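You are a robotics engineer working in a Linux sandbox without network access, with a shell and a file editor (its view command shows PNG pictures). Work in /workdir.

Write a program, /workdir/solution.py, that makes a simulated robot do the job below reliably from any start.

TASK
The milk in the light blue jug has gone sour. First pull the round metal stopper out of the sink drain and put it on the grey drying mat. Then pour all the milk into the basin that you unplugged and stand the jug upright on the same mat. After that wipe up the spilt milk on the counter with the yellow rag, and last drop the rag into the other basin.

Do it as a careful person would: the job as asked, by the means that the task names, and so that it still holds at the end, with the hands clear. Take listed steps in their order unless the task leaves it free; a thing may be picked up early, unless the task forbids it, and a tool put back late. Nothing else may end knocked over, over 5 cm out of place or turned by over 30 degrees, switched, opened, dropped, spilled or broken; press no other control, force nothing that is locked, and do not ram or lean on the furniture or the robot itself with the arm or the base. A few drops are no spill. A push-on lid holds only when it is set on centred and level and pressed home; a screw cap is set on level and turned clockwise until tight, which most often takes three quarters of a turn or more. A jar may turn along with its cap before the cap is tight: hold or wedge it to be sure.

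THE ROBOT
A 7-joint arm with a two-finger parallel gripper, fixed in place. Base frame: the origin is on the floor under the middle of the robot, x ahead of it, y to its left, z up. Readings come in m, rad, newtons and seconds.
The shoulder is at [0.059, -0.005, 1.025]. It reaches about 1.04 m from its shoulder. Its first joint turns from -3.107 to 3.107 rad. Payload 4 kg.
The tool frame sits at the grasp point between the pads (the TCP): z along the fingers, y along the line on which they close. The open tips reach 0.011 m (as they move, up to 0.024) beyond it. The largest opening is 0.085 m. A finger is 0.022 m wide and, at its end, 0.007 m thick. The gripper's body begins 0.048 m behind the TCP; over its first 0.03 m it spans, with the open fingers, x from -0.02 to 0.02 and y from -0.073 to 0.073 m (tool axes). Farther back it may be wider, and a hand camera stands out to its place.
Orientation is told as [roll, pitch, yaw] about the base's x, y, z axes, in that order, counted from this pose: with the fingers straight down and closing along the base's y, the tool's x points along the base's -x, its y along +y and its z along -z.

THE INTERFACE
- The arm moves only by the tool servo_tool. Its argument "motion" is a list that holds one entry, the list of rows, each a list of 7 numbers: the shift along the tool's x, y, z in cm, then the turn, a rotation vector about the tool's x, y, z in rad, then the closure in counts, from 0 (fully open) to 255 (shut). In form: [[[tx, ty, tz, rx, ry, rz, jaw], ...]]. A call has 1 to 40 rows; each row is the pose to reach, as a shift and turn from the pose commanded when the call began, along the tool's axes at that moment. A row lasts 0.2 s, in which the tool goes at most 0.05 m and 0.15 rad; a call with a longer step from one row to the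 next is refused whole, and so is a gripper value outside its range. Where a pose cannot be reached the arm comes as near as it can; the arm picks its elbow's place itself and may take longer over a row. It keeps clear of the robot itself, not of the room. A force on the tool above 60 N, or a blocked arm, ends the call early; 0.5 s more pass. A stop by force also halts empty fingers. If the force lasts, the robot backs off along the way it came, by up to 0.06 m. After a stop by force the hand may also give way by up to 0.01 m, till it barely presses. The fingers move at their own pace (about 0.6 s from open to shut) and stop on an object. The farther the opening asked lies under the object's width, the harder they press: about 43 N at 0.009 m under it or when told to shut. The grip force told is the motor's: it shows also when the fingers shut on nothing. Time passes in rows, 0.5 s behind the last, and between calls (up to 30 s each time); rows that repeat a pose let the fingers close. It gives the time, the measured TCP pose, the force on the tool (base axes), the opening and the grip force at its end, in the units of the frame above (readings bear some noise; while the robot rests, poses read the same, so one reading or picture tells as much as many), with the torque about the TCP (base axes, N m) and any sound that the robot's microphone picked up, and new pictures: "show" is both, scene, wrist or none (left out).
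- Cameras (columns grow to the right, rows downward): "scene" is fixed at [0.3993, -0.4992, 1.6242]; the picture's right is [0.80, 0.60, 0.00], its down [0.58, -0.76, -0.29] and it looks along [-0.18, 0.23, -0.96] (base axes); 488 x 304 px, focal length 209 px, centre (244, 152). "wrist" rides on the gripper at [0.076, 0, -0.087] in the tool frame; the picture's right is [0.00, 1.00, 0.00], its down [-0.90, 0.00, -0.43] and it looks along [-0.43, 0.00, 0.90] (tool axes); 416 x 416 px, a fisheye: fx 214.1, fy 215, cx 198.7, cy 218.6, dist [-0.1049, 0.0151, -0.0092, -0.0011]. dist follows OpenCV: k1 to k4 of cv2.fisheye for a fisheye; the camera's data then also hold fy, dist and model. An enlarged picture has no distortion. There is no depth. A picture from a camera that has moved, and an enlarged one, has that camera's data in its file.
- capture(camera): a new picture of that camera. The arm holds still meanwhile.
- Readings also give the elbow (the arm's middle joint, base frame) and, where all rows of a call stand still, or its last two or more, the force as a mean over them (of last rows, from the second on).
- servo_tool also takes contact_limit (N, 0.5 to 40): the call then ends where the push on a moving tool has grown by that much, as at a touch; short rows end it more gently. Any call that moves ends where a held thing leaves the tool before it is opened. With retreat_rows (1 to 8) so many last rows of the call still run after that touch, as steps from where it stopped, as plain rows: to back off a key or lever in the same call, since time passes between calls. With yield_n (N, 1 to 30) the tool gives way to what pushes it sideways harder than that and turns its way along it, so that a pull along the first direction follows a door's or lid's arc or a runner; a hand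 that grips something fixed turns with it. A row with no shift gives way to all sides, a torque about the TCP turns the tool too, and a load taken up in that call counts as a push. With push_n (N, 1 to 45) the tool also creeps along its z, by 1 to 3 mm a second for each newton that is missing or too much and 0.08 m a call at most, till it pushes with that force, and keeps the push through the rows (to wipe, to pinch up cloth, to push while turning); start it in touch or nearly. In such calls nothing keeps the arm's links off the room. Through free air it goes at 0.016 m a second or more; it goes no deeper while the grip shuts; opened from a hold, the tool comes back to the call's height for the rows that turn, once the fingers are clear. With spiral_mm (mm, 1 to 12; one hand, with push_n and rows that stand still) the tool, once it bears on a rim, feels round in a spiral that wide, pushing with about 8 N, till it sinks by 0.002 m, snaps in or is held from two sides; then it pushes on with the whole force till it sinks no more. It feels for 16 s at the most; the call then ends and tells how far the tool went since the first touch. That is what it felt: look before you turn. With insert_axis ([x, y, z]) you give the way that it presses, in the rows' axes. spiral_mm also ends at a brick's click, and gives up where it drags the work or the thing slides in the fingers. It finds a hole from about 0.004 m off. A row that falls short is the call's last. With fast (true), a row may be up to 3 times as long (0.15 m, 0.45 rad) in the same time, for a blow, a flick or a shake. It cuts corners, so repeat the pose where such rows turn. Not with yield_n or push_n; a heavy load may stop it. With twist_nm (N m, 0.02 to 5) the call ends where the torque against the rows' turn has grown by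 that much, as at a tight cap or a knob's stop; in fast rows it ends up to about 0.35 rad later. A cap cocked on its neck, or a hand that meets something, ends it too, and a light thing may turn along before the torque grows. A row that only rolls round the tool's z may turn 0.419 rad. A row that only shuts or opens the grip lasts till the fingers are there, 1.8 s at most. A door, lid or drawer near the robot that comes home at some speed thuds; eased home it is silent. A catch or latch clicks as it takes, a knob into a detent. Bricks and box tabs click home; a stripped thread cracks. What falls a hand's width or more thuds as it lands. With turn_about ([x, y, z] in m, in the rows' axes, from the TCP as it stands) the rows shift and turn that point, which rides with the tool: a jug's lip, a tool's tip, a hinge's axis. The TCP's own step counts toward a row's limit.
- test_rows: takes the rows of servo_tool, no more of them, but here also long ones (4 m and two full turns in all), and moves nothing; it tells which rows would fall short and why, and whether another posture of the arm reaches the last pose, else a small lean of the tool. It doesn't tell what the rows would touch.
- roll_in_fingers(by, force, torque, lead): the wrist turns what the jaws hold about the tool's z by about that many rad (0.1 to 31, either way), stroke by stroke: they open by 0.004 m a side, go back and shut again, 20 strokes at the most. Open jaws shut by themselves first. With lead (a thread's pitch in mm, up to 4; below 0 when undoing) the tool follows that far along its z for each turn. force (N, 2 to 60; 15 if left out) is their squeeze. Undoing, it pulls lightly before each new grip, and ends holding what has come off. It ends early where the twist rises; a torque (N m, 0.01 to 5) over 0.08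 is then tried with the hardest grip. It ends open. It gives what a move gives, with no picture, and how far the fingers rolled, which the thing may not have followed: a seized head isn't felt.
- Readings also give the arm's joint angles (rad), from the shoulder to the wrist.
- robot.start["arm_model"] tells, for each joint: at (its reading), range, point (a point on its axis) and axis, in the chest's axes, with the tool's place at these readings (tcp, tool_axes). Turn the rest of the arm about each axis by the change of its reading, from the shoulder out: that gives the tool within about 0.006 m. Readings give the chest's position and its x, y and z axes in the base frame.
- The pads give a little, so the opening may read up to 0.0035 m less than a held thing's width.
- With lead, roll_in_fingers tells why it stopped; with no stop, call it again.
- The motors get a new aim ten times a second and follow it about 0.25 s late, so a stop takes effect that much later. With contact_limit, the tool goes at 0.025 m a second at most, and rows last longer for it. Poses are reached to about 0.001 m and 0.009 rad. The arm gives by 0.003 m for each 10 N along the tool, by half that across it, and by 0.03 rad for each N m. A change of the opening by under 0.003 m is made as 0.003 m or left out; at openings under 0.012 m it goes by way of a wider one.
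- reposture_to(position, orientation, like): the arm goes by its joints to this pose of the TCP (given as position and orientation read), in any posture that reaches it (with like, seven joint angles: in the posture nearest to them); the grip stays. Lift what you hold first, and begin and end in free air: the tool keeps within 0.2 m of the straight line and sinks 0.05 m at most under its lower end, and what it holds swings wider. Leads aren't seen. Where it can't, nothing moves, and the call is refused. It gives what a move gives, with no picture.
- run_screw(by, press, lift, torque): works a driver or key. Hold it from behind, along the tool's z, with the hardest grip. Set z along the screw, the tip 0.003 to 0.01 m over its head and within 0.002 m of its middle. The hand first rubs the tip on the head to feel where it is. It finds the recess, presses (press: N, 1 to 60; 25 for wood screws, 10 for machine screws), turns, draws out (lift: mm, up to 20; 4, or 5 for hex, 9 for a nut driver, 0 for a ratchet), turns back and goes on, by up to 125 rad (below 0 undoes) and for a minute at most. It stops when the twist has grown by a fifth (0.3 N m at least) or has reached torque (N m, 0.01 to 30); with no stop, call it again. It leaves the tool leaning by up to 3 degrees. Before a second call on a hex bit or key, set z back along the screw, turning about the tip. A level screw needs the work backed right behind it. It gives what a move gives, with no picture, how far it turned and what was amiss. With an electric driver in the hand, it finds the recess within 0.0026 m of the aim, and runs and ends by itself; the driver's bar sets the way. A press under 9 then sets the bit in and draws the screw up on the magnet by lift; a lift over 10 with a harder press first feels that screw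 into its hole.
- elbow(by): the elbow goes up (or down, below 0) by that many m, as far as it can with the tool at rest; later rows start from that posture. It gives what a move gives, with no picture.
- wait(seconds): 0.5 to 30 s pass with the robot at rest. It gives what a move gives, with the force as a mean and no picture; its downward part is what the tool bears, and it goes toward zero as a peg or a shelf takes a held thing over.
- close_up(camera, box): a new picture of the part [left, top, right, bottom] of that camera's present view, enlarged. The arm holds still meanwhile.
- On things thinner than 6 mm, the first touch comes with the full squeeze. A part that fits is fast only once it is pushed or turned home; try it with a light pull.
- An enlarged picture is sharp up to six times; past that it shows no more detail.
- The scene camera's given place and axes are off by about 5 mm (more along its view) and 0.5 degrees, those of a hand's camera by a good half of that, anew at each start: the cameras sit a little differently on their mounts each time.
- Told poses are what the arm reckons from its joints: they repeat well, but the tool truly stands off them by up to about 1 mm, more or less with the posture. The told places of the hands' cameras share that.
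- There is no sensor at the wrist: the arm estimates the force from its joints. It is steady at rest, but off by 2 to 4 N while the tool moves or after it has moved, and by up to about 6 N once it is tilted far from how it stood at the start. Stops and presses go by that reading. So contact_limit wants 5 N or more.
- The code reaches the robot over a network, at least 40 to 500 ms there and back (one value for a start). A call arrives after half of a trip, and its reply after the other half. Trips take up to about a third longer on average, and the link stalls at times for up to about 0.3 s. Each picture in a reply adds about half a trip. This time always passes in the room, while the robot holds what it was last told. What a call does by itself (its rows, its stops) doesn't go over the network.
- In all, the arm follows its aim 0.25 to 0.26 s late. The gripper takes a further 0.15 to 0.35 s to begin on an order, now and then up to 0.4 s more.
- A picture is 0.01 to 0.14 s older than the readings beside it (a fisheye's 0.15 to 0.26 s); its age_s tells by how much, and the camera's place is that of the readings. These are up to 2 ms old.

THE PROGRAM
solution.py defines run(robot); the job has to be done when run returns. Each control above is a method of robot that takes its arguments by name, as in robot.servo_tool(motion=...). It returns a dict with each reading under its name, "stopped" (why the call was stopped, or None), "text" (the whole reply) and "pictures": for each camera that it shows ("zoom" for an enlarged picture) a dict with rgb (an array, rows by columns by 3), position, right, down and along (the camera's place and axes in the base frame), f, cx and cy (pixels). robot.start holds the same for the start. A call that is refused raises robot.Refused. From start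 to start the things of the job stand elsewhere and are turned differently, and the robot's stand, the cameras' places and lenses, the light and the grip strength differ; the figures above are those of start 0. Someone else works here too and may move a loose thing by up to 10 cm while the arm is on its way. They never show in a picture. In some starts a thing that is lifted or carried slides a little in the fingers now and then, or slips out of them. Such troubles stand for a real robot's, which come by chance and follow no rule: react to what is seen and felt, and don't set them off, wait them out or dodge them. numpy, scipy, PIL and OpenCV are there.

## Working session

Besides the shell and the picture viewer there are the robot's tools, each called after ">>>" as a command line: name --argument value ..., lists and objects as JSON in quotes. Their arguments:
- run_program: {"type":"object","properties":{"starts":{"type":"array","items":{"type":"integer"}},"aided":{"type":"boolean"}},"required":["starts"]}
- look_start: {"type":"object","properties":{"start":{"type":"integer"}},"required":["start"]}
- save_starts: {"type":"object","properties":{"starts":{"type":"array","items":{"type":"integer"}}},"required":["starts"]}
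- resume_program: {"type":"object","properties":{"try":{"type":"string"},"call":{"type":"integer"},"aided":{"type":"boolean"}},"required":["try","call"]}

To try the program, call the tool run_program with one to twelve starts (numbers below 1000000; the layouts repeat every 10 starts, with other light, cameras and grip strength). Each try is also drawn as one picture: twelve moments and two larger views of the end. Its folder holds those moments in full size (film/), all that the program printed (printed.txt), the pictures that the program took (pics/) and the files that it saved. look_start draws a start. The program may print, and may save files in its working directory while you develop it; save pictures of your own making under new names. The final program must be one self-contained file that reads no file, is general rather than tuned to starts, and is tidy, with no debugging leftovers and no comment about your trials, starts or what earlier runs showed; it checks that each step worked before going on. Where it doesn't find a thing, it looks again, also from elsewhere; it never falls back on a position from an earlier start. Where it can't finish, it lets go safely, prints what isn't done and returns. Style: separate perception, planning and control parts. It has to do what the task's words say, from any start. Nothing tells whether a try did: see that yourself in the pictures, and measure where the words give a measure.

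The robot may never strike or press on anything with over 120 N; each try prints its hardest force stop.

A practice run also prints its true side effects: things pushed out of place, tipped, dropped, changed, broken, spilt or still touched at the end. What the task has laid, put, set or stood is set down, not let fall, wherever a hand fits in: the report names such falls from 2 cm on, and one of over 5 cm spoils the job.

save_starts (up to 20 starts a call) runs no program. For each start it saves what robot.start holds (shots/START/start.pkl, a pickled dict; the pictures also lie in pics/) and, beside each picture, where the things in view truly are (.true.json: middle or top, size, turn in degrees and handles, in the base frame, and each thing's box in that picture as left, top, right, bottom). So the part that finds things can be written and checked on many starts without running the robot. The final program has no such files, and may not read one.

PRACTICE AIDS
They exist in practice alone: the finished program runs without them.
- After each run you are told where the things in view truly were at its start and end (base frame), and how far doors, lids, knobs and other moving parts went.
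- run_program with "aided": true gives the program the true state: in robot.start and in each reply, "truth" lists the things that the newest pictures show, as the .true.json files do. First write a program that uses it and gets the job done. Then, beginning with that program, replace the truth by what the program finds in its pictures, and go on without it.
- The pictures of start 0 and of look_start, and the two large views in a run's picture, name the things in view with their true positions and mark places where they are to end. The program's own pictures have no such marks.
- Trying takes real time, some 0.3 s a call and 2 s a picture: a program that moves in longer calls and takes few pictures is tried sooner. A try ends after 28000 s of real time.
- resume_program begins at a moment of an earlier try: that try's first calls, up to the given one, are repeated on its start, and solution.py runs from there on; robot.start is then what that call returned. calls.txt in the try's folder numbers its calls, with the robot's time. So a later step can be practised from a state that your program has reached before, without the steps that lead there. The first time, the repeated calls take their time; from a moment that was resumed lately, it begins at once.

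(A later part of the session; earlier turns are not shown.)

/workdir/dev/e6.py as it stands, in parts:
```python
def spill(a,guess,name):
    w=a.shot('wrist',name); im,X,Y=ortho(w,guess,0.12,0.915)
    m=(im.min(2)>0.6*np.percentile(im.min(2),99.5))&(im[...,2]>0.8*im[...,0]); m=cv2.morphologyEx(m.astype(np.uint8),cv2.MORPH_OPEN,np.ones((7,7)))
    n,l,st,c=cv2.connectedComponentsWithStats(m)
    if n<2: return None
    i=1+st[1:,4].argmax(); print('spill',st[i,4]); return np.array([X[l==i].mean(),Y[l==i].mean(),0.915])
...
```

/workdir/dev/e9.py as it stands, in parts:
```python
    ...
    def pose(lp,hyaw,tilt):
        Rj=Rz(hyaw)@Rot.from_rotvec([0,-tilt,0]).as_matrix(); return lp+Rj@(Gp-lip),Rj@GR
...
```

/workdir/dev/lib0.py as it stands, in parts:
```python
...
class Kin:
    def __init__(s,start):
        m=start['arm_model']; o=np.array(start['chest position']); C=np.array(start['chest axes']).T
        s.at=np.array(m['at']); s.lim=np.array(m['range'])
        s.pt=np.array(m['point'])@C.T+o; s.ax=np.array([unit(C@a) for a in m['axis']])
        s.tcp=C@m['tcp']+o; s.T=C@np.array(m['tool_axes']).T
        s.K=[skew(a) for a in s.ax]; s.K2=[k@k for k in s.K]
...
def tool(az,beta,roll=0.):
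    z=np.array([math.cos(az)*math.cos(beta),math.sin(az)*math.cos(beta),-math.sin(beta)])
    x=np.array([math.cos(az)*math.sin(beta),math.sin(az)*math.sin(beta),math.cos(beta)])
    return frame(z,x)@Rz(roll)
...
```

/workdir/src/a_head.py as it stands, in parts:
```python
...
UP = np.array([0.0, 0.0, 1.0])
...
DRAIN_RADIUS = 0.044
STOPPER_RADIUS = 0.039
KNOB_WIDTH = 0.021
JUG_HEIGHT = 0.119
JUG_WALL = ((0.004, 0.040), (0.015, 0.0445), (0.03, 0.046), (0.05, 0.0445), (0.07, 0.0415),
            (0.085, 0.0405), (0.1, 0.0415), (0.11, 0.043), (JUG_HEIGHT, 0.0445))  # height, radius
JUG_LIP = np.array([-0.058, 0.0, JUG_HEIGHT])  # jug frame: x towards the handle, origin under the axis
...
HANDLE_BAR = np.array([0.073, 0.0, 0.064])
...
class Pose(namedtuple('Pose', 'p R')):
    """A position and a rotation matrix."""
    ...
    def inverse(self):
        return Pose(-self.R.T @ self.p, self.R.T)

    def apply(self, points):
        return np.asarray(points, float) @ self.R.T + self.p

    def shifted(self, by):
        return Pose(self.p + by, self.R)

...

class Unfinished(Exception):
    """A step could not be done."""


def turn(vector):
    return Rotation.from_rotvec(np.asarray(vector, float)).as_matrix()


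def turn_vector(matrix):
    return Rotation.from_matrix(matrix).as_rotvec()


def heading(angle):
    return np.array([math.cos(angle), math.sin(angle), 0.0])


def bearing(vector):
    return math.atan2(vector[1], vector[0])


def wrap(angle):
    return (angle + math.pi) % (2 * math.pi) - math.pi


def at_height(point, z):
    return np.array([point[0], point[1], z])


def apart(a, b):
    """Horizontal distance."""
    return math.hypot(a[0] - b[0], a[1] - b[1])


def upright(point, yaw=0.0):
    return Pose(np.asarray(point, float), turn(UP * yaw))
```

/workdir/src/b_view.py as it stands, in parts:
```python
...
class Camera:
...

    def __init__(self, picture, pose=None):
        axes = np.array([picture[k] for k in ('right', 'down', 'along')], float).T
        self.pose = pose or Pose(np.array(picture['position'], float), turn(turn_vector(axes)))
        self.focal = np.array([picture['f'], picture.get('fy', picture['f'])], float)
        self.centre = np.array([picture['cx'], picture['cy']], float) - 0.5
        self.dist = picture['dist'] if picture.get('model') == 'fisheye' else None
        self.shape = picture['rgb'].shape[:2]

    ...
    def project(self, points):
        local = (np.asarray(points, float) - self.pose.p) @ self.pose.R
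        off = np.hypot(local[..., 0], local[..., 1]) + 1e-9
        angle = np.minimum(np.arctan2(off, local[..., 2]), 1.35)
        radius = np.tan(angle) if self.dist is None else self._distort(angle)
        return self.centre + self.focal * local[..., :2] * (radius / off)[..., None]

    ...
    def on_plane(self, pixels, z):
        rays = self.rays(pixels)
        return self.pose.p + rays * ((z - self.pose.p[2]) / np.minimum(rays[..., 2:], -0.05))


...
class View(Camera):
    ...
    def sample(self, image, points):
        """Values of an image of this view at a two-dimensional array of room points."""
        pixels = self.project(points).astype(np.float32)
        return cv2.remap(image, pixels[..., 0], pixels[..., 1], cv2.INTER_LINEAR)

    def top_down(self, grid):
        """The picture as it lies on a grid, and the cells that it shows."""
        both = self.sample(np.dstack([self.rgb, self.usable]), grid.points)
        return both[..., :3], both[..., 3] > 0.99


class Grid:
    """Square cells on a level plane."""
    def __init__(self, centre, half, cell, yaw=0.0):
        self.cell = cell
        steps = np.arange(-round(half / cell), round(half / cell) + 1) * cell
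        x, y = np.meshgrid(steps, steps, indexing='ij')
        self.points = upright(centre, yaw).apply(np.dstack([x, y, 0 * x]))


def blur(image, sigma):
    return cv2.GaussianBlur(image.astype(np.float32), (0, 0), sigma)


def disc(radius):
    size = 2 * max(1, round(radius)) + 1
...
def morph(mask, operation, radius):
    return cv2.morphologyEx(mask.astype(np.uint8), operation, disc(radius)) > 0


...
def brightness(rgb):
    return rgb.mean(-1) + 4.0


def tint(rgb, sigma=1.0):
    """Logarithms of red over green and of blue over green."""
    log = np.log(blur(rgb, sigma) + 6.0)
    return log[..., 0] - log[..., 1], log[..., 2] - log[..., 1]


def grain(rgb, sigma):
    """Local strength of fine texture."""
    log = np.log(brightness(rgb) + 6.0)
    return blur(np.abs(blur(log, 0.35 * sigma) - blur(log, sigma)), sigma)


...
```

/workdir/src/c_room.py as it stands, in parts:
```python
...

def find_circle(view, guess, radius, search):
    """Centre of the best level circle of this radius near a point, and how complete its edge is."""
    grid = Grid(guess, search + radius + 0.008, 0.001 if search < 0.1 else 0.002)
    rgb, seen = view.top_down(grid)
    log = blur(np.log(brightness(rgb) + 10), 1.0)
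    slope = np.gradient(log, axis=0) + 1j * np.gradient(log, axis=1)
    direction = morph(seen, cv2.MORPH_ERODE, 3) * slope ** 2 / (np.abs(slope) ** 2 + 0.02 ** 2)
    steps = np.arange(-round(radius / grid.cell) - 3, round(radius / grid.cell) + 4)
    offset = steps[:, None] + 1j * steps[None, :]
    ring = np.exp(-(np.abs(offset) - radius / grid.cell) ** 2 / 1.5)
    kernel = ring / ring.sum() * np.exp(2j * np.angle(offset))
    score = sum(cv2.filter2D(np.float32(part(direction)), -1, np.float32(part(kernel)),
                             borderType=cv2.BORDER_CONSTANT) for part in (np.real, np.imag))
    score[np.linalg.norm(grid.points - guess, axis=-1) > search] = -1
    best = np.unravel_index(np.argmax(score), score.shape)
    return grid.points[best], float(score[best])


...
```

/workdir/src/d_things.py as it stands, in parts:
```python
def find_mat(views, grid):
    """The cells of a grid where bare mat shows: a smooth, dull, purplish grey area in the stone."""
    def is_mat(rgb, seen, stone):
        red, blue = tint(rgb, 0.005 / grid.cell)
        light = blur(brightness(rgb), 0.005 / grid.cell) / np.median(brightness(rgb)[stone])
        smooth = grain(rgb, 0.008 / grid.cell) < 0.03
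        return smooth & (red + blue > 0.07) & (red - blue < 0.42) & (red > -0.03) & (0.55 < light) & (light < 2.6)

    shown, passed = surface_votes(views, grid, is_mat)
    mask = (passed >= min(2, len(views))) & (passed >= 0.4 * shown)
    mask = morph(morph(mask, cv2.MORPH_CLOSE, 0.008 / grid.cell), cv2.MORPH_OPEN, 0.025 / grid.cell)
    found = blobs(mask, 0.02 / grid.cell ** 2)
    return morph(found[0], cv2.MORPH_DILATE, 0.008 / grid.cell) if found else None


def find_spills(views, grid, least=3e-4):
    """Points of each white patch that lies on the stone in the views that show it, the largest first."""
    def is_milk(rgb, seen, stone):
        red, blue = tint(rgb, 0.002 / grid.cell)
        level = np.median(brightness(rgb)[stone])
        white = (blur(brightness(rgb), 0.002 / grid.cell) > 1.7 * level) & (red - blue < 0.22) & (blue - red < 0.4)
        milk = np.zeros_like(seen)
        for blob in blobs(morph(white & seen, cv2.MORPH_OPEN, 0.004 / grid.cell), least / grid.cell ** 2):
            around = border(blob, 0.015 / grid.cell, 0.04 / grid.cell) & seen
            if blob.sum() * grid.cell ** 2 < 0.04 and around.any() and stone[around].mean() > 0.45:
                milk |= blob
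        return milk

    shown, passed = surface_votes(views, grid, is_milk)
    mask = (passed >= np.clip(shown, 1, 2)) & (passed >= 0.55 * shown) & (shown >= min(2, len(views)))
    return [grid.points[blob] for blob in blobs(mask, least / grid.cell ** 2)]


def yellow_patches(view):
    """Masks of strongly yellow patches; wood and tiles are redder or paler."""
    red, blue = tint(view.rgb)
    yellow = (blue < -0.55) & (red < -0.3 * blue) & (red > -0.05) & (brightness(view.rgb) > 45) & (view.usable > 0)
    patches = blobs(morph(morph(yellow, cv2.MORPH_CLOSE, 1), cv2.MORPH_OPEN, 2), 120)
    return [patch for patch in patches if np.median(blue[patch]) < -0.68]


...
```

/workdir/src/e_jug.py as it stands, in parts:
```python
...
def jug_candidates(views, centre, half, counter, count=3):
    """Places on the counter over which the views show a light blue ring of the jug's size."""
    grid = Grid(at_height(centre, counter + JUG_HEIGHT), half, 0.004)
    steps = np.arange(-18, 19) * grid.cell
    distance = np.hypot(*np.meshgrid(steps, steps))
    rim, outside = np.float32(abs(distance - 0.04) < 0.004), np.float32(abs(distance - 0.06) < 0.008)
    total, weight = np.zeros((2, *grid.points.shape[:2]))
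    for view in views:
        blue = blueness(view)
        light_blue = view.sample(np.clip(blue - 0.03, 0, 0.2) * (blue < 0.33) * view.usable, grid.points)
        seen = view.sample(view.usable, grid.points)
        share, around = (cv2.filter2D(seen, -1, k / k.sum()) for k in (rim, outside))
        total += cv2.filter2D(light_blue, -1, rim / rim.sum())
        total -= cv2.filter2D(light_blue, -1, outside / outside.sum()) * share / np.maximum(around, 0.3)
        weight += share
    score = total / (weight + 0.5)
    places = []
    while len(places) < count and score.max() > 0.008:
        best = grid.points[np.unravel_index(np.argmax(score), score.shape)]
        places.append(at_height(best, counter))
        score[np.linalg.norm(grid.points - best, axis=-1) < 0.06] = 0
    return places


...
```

View /workdir/v/a.png

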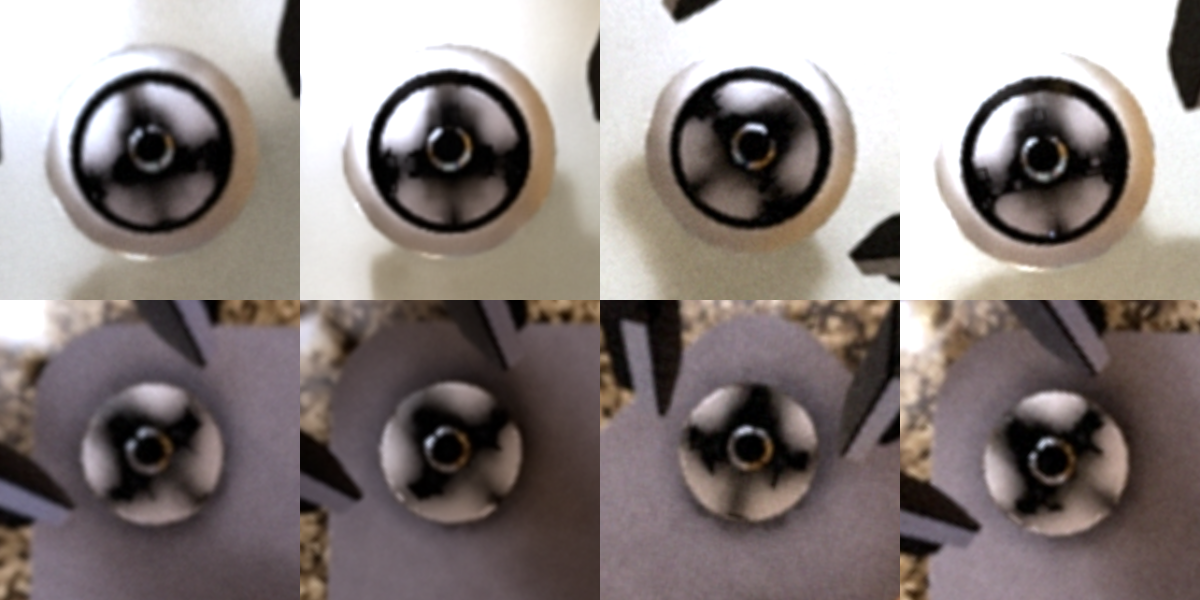

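```bash
cd /workdir/src; python - <<'E'
s=open('c_room.py').read()
i=s.index('def find_circle(')
s=s[:i]+'''def circle_scores(view, grid, radius):
    """For each cell, how complete the edge of a level circle of this radius round it is."""
    rgb, seen = view.top_down(grid)
    log = blur(np.log(brightness(rgb) + 10), 1.0)
    slope = np.gradient(log, axis=0) + 1j * np.gradient(log, axis=1)
    direction = morph(seen, cv2.MORPH_ERODE, 3) * slope ** 2 / (np.abs(slope) ** 2 + 0.02 ** 2)
    steps = np.arange(-round(radius / grid.cell) - 3, round(radius / grid.cell) + 4)
    offset = steps[:, None] + 1j * steps[None, :]
    ring = np.exp(-(np.abs(offset) - radius / grid.cell) ** 2 / 1.5)
    kernel = ring / ring.sum() * np.exp(2j * np.angle(offset))
    return sum(cv2.filter2D(np.float32(part(direction)), -1, np.float32(part(kernel)),
                            borderType=cv2.BORDER_CONSTANT) for part in (np.real, np.imag))


def refine_drain(view, guess):
    """The middle of a drain's opening, its height told by the size of the circle; None if it does not show."""
    def best_at(z):
        grid = Grid(view.on_plane(view.project(guess), z), 0.03 + DRAIN_RADIUS + 0.005, 0.001)
        scores = circle_scores(view, grid, DRAIN_RADIUS)
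        return scores.max(), grid.best(scores)

    score, point = max((best_at(z) for z in guess[2] + np.arange(-0.02, 0.021, 0.002)), key=lambda found: found[0])
    return point if score > 0.6 else None


def find_stopper(view, guess, search):
    """The middle of the stopper's rim near a guess, as a round edge with a round knob over it; or None."""
    half = search + STOPPER_RADIUS + 0.005
    grid = Grid(guess, half, 0.001)
    rim = circle_scores(view, grid, STOPPER_RADIUS)
    knob = circle_scores(view, Grid(guess + UP * KNOB_HEIGHT, half, 0.001), KNOB_WIDTH / 2)
    both = np.minimum(ndimage.maximum_filter(rim, 7), ndimage.maximum_filter(knob, 7))
    if both.max() < 0.42:
        return None
    return grid.best(np.where(both > 0.9 * both.max(), rim + knob, -1))


'''
open('c_room.py','w').write(s)

s=open('b_view.py').read()
s=s.replace('''        self.points = upright(centre, yaw).apply(np.dstack([x, y, 0 * x]))
''','''        self.points = upright(centre, yaw).apply(np.dstack([x, y, 0 * x]))

    def best(self, scores):
        return self.points[np.unravel_index(np.argmax(scores), scores.shape)]

    def distances(self, point):
        return np.linalg.norm((self.points - point)[..., :2], axis=-1)
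''')
s=s.replace('''    def __init__(self, picture, pose=None):
        axes = np.array([picture[k] for k in ('right', 'down', 'along')], float).T
        self.pose = pose or Pose(''','''    def __init__(self, picture):
        axes = np.array([picture[k] for k in ('right', 'down', 'along')], float).T
        self.pose = Pose(''')
open('b_view.py','w').write(s)

s=open('a_head.py').read()
s=s.replace("KNOB_WIDTH = 0.021\n","STOPPER_FOOT = 0.013  # under its rim\nKNOB_HEIGHT = 0.019  # over the stopper's rim\nKNOB_WIDTH = 0.021\n")
s=s.replace('''class Unfinished(Exception):
    """A step could not be done."""
''','''class Setback(Exception):
    """Something did not go as planned."""
''')
s=s.replace("(0.1, 0.0415), (0.11, 0.043), (JUG_HEIGHT, 0.0445))","(0.1, 0.0412), (0.11, 0.0423), (JUG_HEIGHT, 0.0436))")
open('a_head.py','w').write(s)

s=open('d_things.py').read()
s=s.replace('''def find_mat(views, grid):
    """The cells of a grid where bare mat shows: a smooth, dull, purplish grey area in the stone."""
    def is_mat(rgb, seen, stone):
        red, blue = tint(rgb, 0.005 / grid.cell)
        light = blur(brightness(rgb), 0.005 / grid.cell) / np.median(brightness(rgb)[stone])
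        smooth = grain(rgb, 0.008 / grid.cell) < 0.03
        return smooth & (red + blue > 0.07) & (red - blue < 0.42) & (red > -0.03) & (0.55 < light) & (light < 2.6)
''','''def mat_coloured(rgb, sigma):
    red, blue = tint(rgb, sigma)
    return (red + blue > 0.07) & (red - blue < 0.42) & (red > -0.03)


def find_mat(views, grid):
    """The cells of a grid where bare mat shows: a smooth, dull, purplish grey area in the stone."""
    def is_mat(rgb, seen, stone):
        light = blur(brightness(rgb), 0.005 / grid.cell) / np.median(brightness(rgb)[stone])
        smooth = grain(rgb, 0.008 / grid.cell) < 0.03
        return smooth & mat_coloured(rgb, 0.005 / grid.cell) & (0.55 < light) & (light < 2.6)
''')
s=s.replace('''def find_spills(''','''def mat_all_round(view, point, radius):
    """Whether mat shows round a point at about this radius."""
    grid = Grid(point, radius + 0.01, 0.002)
    rgb, seen = view.top_down(grid)
    ring = seen & (np.abs(grid.distances(point) - radius) < 0.003)
    return ring.any() and mat_coloured(rgb, 1.5)[ring].mean() > 0.7


def find_spills(''')
s=s.replace('''def yellow_patches(''','''def film_removed(before, after, spill):
    """The area near a spill that became darker between two views from one place."""
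    grid = Grid(spill.mean(0), 0.16, 0.002)
    logs, clear = [], True
    for view in (before, after):
        rgb, seen = view.top_down(grid)
        rag = view.sample(sum(yellow_patches(view), np.zeros(view.shape, np.float32)), grid.points) > 0
        clear &= seen & ~morph(rag, cv2.MORPH_DILATE, 0.02 / grid.cell)
        logs.append(np.log(blur(rgb[..., 2], 1.0) + 6.0))
    change = blur((logs[0] - logs[1]) * clear, 3.0) - np.median((logs[0] - logs[1])[clear])
    return np.sum(clear & (change > 0.08)) * grid.cell ** 2


def yellow_patches(''')
open('d_things.py','w').write(s)

s=open('e_jug.py').read()
s=s.replace('''        best = grid.points[np.unravel_index(np.argmax(score), score.shape)]
        places.append(at_height(best, counter))
        score[np.linalg.norm(grid.points - best, axis=-1) < 0.06] = 0
''','''        places.append(at_height(grid.best(score), counter))
        score[grid.distances(places[-1]) < 0.06] = 0
''')
s+='''def holds_milk(view, jug):
    """Seen from above, milk is about as bright as the jug's inner rim; the bare bottom is much darker."""
    def level(radii, height):
        rings = [[radius * heading(angle) + UP * height for angle in np.arange(0, 6.28, 0.15)] for radius in radii]
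        return np.median(brightness(view.sample(view.rgb, jug.apply(rings))))

    return level((0.006, 0.012, 0.018, 0.024), 0.02) > 0.45 * level((0.04,), 0.112)


'''
open('e_jug.py','w').write(s)
E
cat > f_plan.py <<'E'
# --------------------------------------------------------------------------------------------------
# Planning
# --------------------------------------------------------------------------------------------------

WRIST_LENGTH = 0.31  # from the wrist's centre to the grasp point
WRIST_DISTANCE = 0.38  # from the first joint's axis; nearer than this the elbow can flip over
CAMERA_PLACE = np.array([0.076, 0.0, -0.087])
SIGHT = np.array([-math.sin(radians(8)), 0.0, math.cos(radians(8))])  # passes clear of the fingers


def hand_axes(azimuth, pitch):
    """Tool axes with the fingers along an azimuth, pitched down, and the camera on top."""
    x = heading(azimuth) * math.sin(pitch) + UP * math.cos(pitch)
    z = heading(azimuth) * math.cos(pitch) - UP * math.sin(pitch)
    return np.column_stack([x, np.cross(z, x), z])


def placing(axes, offset, point):
    """The pose with these axes that brings an offset in its own frame to a point."""
    return Pose(point - axes @ offset, axes)


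def gap(a, b):
    """Distance and angle between two poses."""
    return np.linalg.norm(b.p - a.p), np.linalg.norm(turn_vector(a.R.T @ b.R))


def subdivide(start, poses, step, swing):
    """Straight moves from a start through the poses, in steps of limited length and angle."""
    rows = []
    for a, b in zip([start] + poses, poses):
        distance, angle = gap(a, b)
        count = max(1, math.ceil(max(distance / step, angle / swing) - 1e-6))
        rotation = turn_vector(a.R.T @ b.R)
        rows += [Pose(a.p + (b.p - a.p) * share, a.R @ turn(rotation * share))
                 for share in np.arange(1, count + 1) / count]
    return rows


# The tool in the jug's frame when it holds the handle: one finger through the loop, the other outside.
HANDLE_GRIP = placing(hand_axes(radians(95), radians(30)), 0.007 * UP, HANDLE_BAR)


class Kinematics:
    """Postures of the arm, worked out for many poses at once."""

    def __init__(self, start):
        model = start['arm_model']
        chest = Pose(np.array(start['chest position']), np.array(start['chest axes']).T)
        self.rest, self.limits = np.array(model['at']), np.array(model['range'])
        self.points, self.axes = chest.apply(model['point']), np.array(model['axis']) @ chest.R.T
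        self.tool = chest @ Pose(np.array(model['tcp']), np.array(model['tool_axes']).T)
        self.shoulder = at_height(self.points[0], self.points[1][2])

    def forward(self, joints):
        """The tool's places and axes, and the Jacobians."""
        R, shift = np.tile(np.eye(3), (len(joints), 1, 1)), np.zeros(3)
        hinges = []
        for point, axis, angles in zip(self.points, self.axes, (joints - self.rest).T):
            hinges.append((R @ point + shift, R @ axis))
            R = R @ turn(np.outer(angles, axis))
            shift = hinges[-1][0] - R @ point
        places = R @ self.tool.p + shift
        columns = [np.hstack([np.cross(axis, places - point), WRIST_LENGTH * axis]) for point, axis in hinges]
        return places, R @ self.tool.R, np.stack(columns, -1)

    def solve(self, poses, joints=None):
        """Elbow-up postures for poses, and how far each is from joint limits and singular postures."""
        places, axes = np.array([pose.p for pose in poses]), np.array([pose.R for pose in poses])
        wrists = places - WRIST_LENGTH * axes[..., 2] - self.shoulder
        azimuths = np.arctan2(wrists[:, 1], wrists[:, 0])
        if joints is None:
            joints = np.outer(azimuths, [0.75, 0, 0, 0, 0, 0, 0]) + [0, 0.5, 0, 1.5, 0, 0.9, 0]
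        joints[:, 2] = -0.4 * azimuths  # the first joint lags, which keeps the elbow off the robot's mast
        for _ in range(30):
            p, R, jacobian = self.forward(joints)
            jacobian[..., 2] = 0
            error = np.hstack([places - p, WRIST_LENGTH * turn_vector(axes @ R.swapaxes(1, 2))])
            pull = np.linalg.solve(jacobian @ jacobian.swapaxes(1, 2) + 1e-4 * np.eye(6), error[..., None])
            step = np.sum(jacobian * pull, 1)
            joints = joints + step / np.maximum(1, np.abs(step).max(1, keepdims=True) / 0.3)
        room = np.minimum(joints - self.limits[:, 0], self.limits[:, 1] - joints).min(1)
        room = np.min([room, joints[:, 1] + 0.05, joints[:, 3] - 0.25, np.abs(joints[:, 5])], 0)
        return joints, np.where(np.linalg.norm(error, axis=1) < 0.003, room, -1.0)

    def margins(self, paths):
        """For each of some paths of equally many poses, the least room that the arm has along it."""
        joints, least = None, np.inf
        for poses in zip(*paths):
            joints, room = self.solve(poses, joints)
            least = np.minimum(least, room)
        return least


class Planner:
    """Tool poses and paths. The counter's height and the direction across it are set once they are seen."""

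    def __init__(self, start):
        self.kinematics = Kinematics(start)
        self.shoulder = self.kinematics.shoulder
        self.counter = self.inward = None

    def azimuth(self, point):
        return bearing(point - self.shoulder)

    def reaching(self, point, offset=np.zeros(3), flattest=radians(65)):
        """A pose from above that brings an offset of the tool to a point, with the wrist at an easy distance."""
        lean = (apart(point, self.shoulder) - offset[0] - WRIST_DISTANCE) / (WRIST_LENGTH + offset[2])
        pitch = np.clip(math.acos(np.clip(lean, -1, 1)), flattest, radians(102))
        return placing(hand_axes(self.azimuth(point), pitch), offset, point)

    def looking(self, point, distance):
        return self.reaching(point, CAMERA_PLACE + distance * SIGHT)

    def looking_past(self, point):
        """A look from behind a point, so that what hangs from the fingers does not hide it."""
        nearer = point - 0.1 * heading(self.azimuth(point))
        return self.reaching(at_height(nearer, self.counter + 0.22))

    def perch(self, azimuth, radius=0.41):
        """A pose near the robot and above everything on the counter."""
        return self.reaching(self.shoulder + radius * heading(azimuth) + 0.195 * UP)

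    def swing(self, start, end):
        """The way from perch to perch between two points."""
        first, last = self.azimuth(start), self.azimuth(end)
        return [self.perch(azimuth) for azimuth in np.linspace(first, last, 2 + int(abs(last - first) / 0.08))]

    def survey(self, attempt, start):
        """Poses for a look round, beginning on the nearer side; each attempt looks from other places."""
        radius, limit, count = ((0.46, 90, 7), (0.5, 100, 9), (0.42, 105, 8))[attempt % 3]
        azimuths = np.radians(np.linspace(-limit, limit, count)) * (-1 if self.azimuth(start) > 0 else 1)
        return [self.perch(azimuth, radius) for azimuth in azimuths]

    def slanting_looks(self, point):
        """Two slanting looks at the counter near a point, from its left and from its right."""
        azimuth = self.azimuth(point)
        place = self.perch(azimuth, 0.45).p
        return [Pose(place, hand_axes(azimuth + radians(side), radians(40))) for side in (-70, 70)]

    def mat_spot(self, grid, mat, sink, taken=None):
        """A place with bare mat all round, as near to the robot and the sink as may be, and clear of another."""
        clearance = cv2.distanceTransform(mat.astype(np.uint8), cv2.DIST_L2, 5) * grid.cell
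        cost = grid.distances(self.shoulder) + grid.distances(sink) + 20 * np.maximum(0.06 - clearance, 0)
        if taken is not None:
            cost += 5 * np.maximum(0.145 - grid.distances(taken), 0)
        return grid.best(np.where(clearance > 0, -cost, -np.inf))

    def knob_grasp(self, stopper, along_mat=False):
        """The grasp of the stopper's knob; on the mat the hand is turned to keep clear of the dish rack."""
        azimuth = self.azimuth(stopper)
        if along_mat:
            azimuth = self.inward + np.clip(wrap(azimuth - self.inward), -radians(20), radians(20))
        return placing(hand_axes(azimuth, radians(72)), 0.012 * UP, stopper + (KNOB_HEIGHT - 0.007) * UP)

    @staticmethod
    def handle_approach(jug):
        """Poses over, before and at the handle; the last is a little outward, to keep off the jug's wall."""
        at = (jug @ HANDLE_GRIP).shifted(0.003 * jug.R[:, 0])
        before = at.shifted(-0.06 * at.R[:, 2])
        return [before.shifted(0.08 * UP), before, at]

    def handle_margins(self, place, yaws):
        return self.kinematics.margins([self.handle_approach(upright(place, yaw)) for yaw in yaws])

    def handle_is_handy(self, jug):
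        """Whether the handle points back at the robot and the arm has room to take it."""
        off = wrap(jug.yaw - self.azimuth(jug.p) + radians(163))
        return abs(off) < radians(32) and self.handle_margins(jug.p, [jug.yaw])[0] > 0.2

    def jug_turn(self, jug):
        """A stroke that takes the jug by its wall and turns it on the spot until its handle is handy, or part way."""
        def pinch(angle, lean):
            return Pose(at_height(jug.p, jug.p[2] + 0.106) + 0.041 * heading(angle),
                        hand_axes(angle - radians(90), radians(90 - lean)))

        def stroke(side, amount, lean, count):
            poses = [pinch(angle, lean) for angle in jug.yaw + side + np.linspace(0, amount, count)]
            return [poses[0].shifted(0.06 * UP)] + poses

        yaws = self.azimuth(jug.p) - np.radians([165, 175, 155, 185, 145])
        wanted = yaws[np.argmax(np.minimum(self.handle_margins(jug.p, yaws), 0.4))]
        open_side = bearing(-heading(self.azimuth(jug.p)) - heading(self.inward))
        for amount in wrap(wanted - jug.yaw) * np.array([1, 0.66, 0.5, 0.33]):
            options = []
            for side in np.radians([-135, -120, -100, -80, -60, -40, 40, 60, 80, 100, 120, 135]):
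                off = np.abs(wrap(jug.yaw + side + np.linspace(0, amount, 5) - open_side)).max()
                options += [(side, lean, lean / 45 + off / 2) for lean in (0, 15, 30, 45) if off < radians(78)]
            if options:
                margins = self.kinematics.margins([stroke(side, amount, lean, 4) for side, lean, _ in options])
                best = np.argmin([cost for *_, cost in options] - 3 * np.minimum(margins, 0.35) + 9 * (margins < 0.12))
                if margins[best] >= 0.12:
                    return stroke(options[best][0], amount, options[best][1], 2 + int(abs(amount) / 0.08))
        raise Setback('the arm cannot turn the jug where it stands')

    def pouring(self, drain, tilt):
        """The jug's pose at a tilt in degrees, with its lip over the drain and as low as the basin allows."""
        yaw = self.azimuth(drain) + radians(np.interp(tilt, [20, 70], [-165, -125]))
        lip = at_height(drain, self.counter + np.interp(tilt, [0, 15, 55, 115], [0.175, 0.13, 0.015, 0.02]))
        return placing(turn(UP * yaw) @ turn([0, -radians(tilt), 0]), JUG_LIP, lip)

    def jug_to_basin(self, jug, drain, mat_corner):
        """Poses of the upright jug on its way to the basin, round the front of the mat and its rack."""
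        end = self.pouring(drain, 0)
        start = upright(at_height(jug.p, end.p[2]), jug.yaw)
        gate = at_height(mat_corner - 0.135 * heading(self.inward), end.p[2])
        if np.dot(start.p - gate, end.p - gate) > 0:
            return [start, end]
        return [start, upright(gate, self.azimuth(gate) - radians(165)), end]

    def jug_on_mat(self, spot, grip):
        """How to stand the jug on a spot, with the hand coming along the mat's free side."""
        jugs = [upright(spot, self.inward - radians(95 - angle)) for angle in (5, 10, 0, 15, -5, 20)]
        margins = self.kinematics.margins([self.handle_approach(jug) + [(jug @ grip).shifted(0.06 * UP)]
                                           for jug in jugs])
        return jugs[np.argmax(np.minimum(margins, 0.3))]

    def rag_grasp(self, rag):
        """A grasp across the rag's narrow way: astride it on the sink's rim, else pressed into it."""
        middle = rag.mean(0)
        easy = self.reaching(middle, flattest=radians(78))
        along = bearing(np.linalg.eigh(np.cov(rag[:, :2].T))[1][:, 1])
        twist = wrap(2 * (along - self.azimuth(middle))) / 2
        height = self.counter + 0.015 if middle[2] > self.counter - 0.04 else middle[2] - 0.01
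        return Pose(at_height(middle, height), turn(UP * twist) @ easy.R)

    def wiping(self, spill, number):
        """A zigzag over a spill; each pass begins on another side."""
        middle = spill.mean(0)
        axes = self.reaching(middle, flattest=radians(75)).R
        frame = upright(middle, self.azimuth(middle) + number * math.pi / 2)
        local = frame.inverse().apply(spill)
        low, high = local.min(0), local.max(0)
        lanes = np.linspace(low[1] - 0.005, high[1] + 0.005, 2 + int((high[1] - low[1]) / 0.018))
        ends = np.array([low[0] + 0.005, high[0] - 0.005])
        return [Pose(frame.apply([x, y, 0]), axes) for i, y in enumerate(lanes) for x in ends[::(-1) ** i]]

    def rag_drop(self, basin, other):
        """The pose from which the rag is let go: down in a basin, short of the tap, towards the other basin."""
        point = basin - 0.07 * heading(self.inward) + 0.05 * heading(bearing(other - basin))
        return Pose(at_height(point, self.counter - 0.045), hand_axes(self.inward, radians(72)))


E
```

```text
(no output)
```

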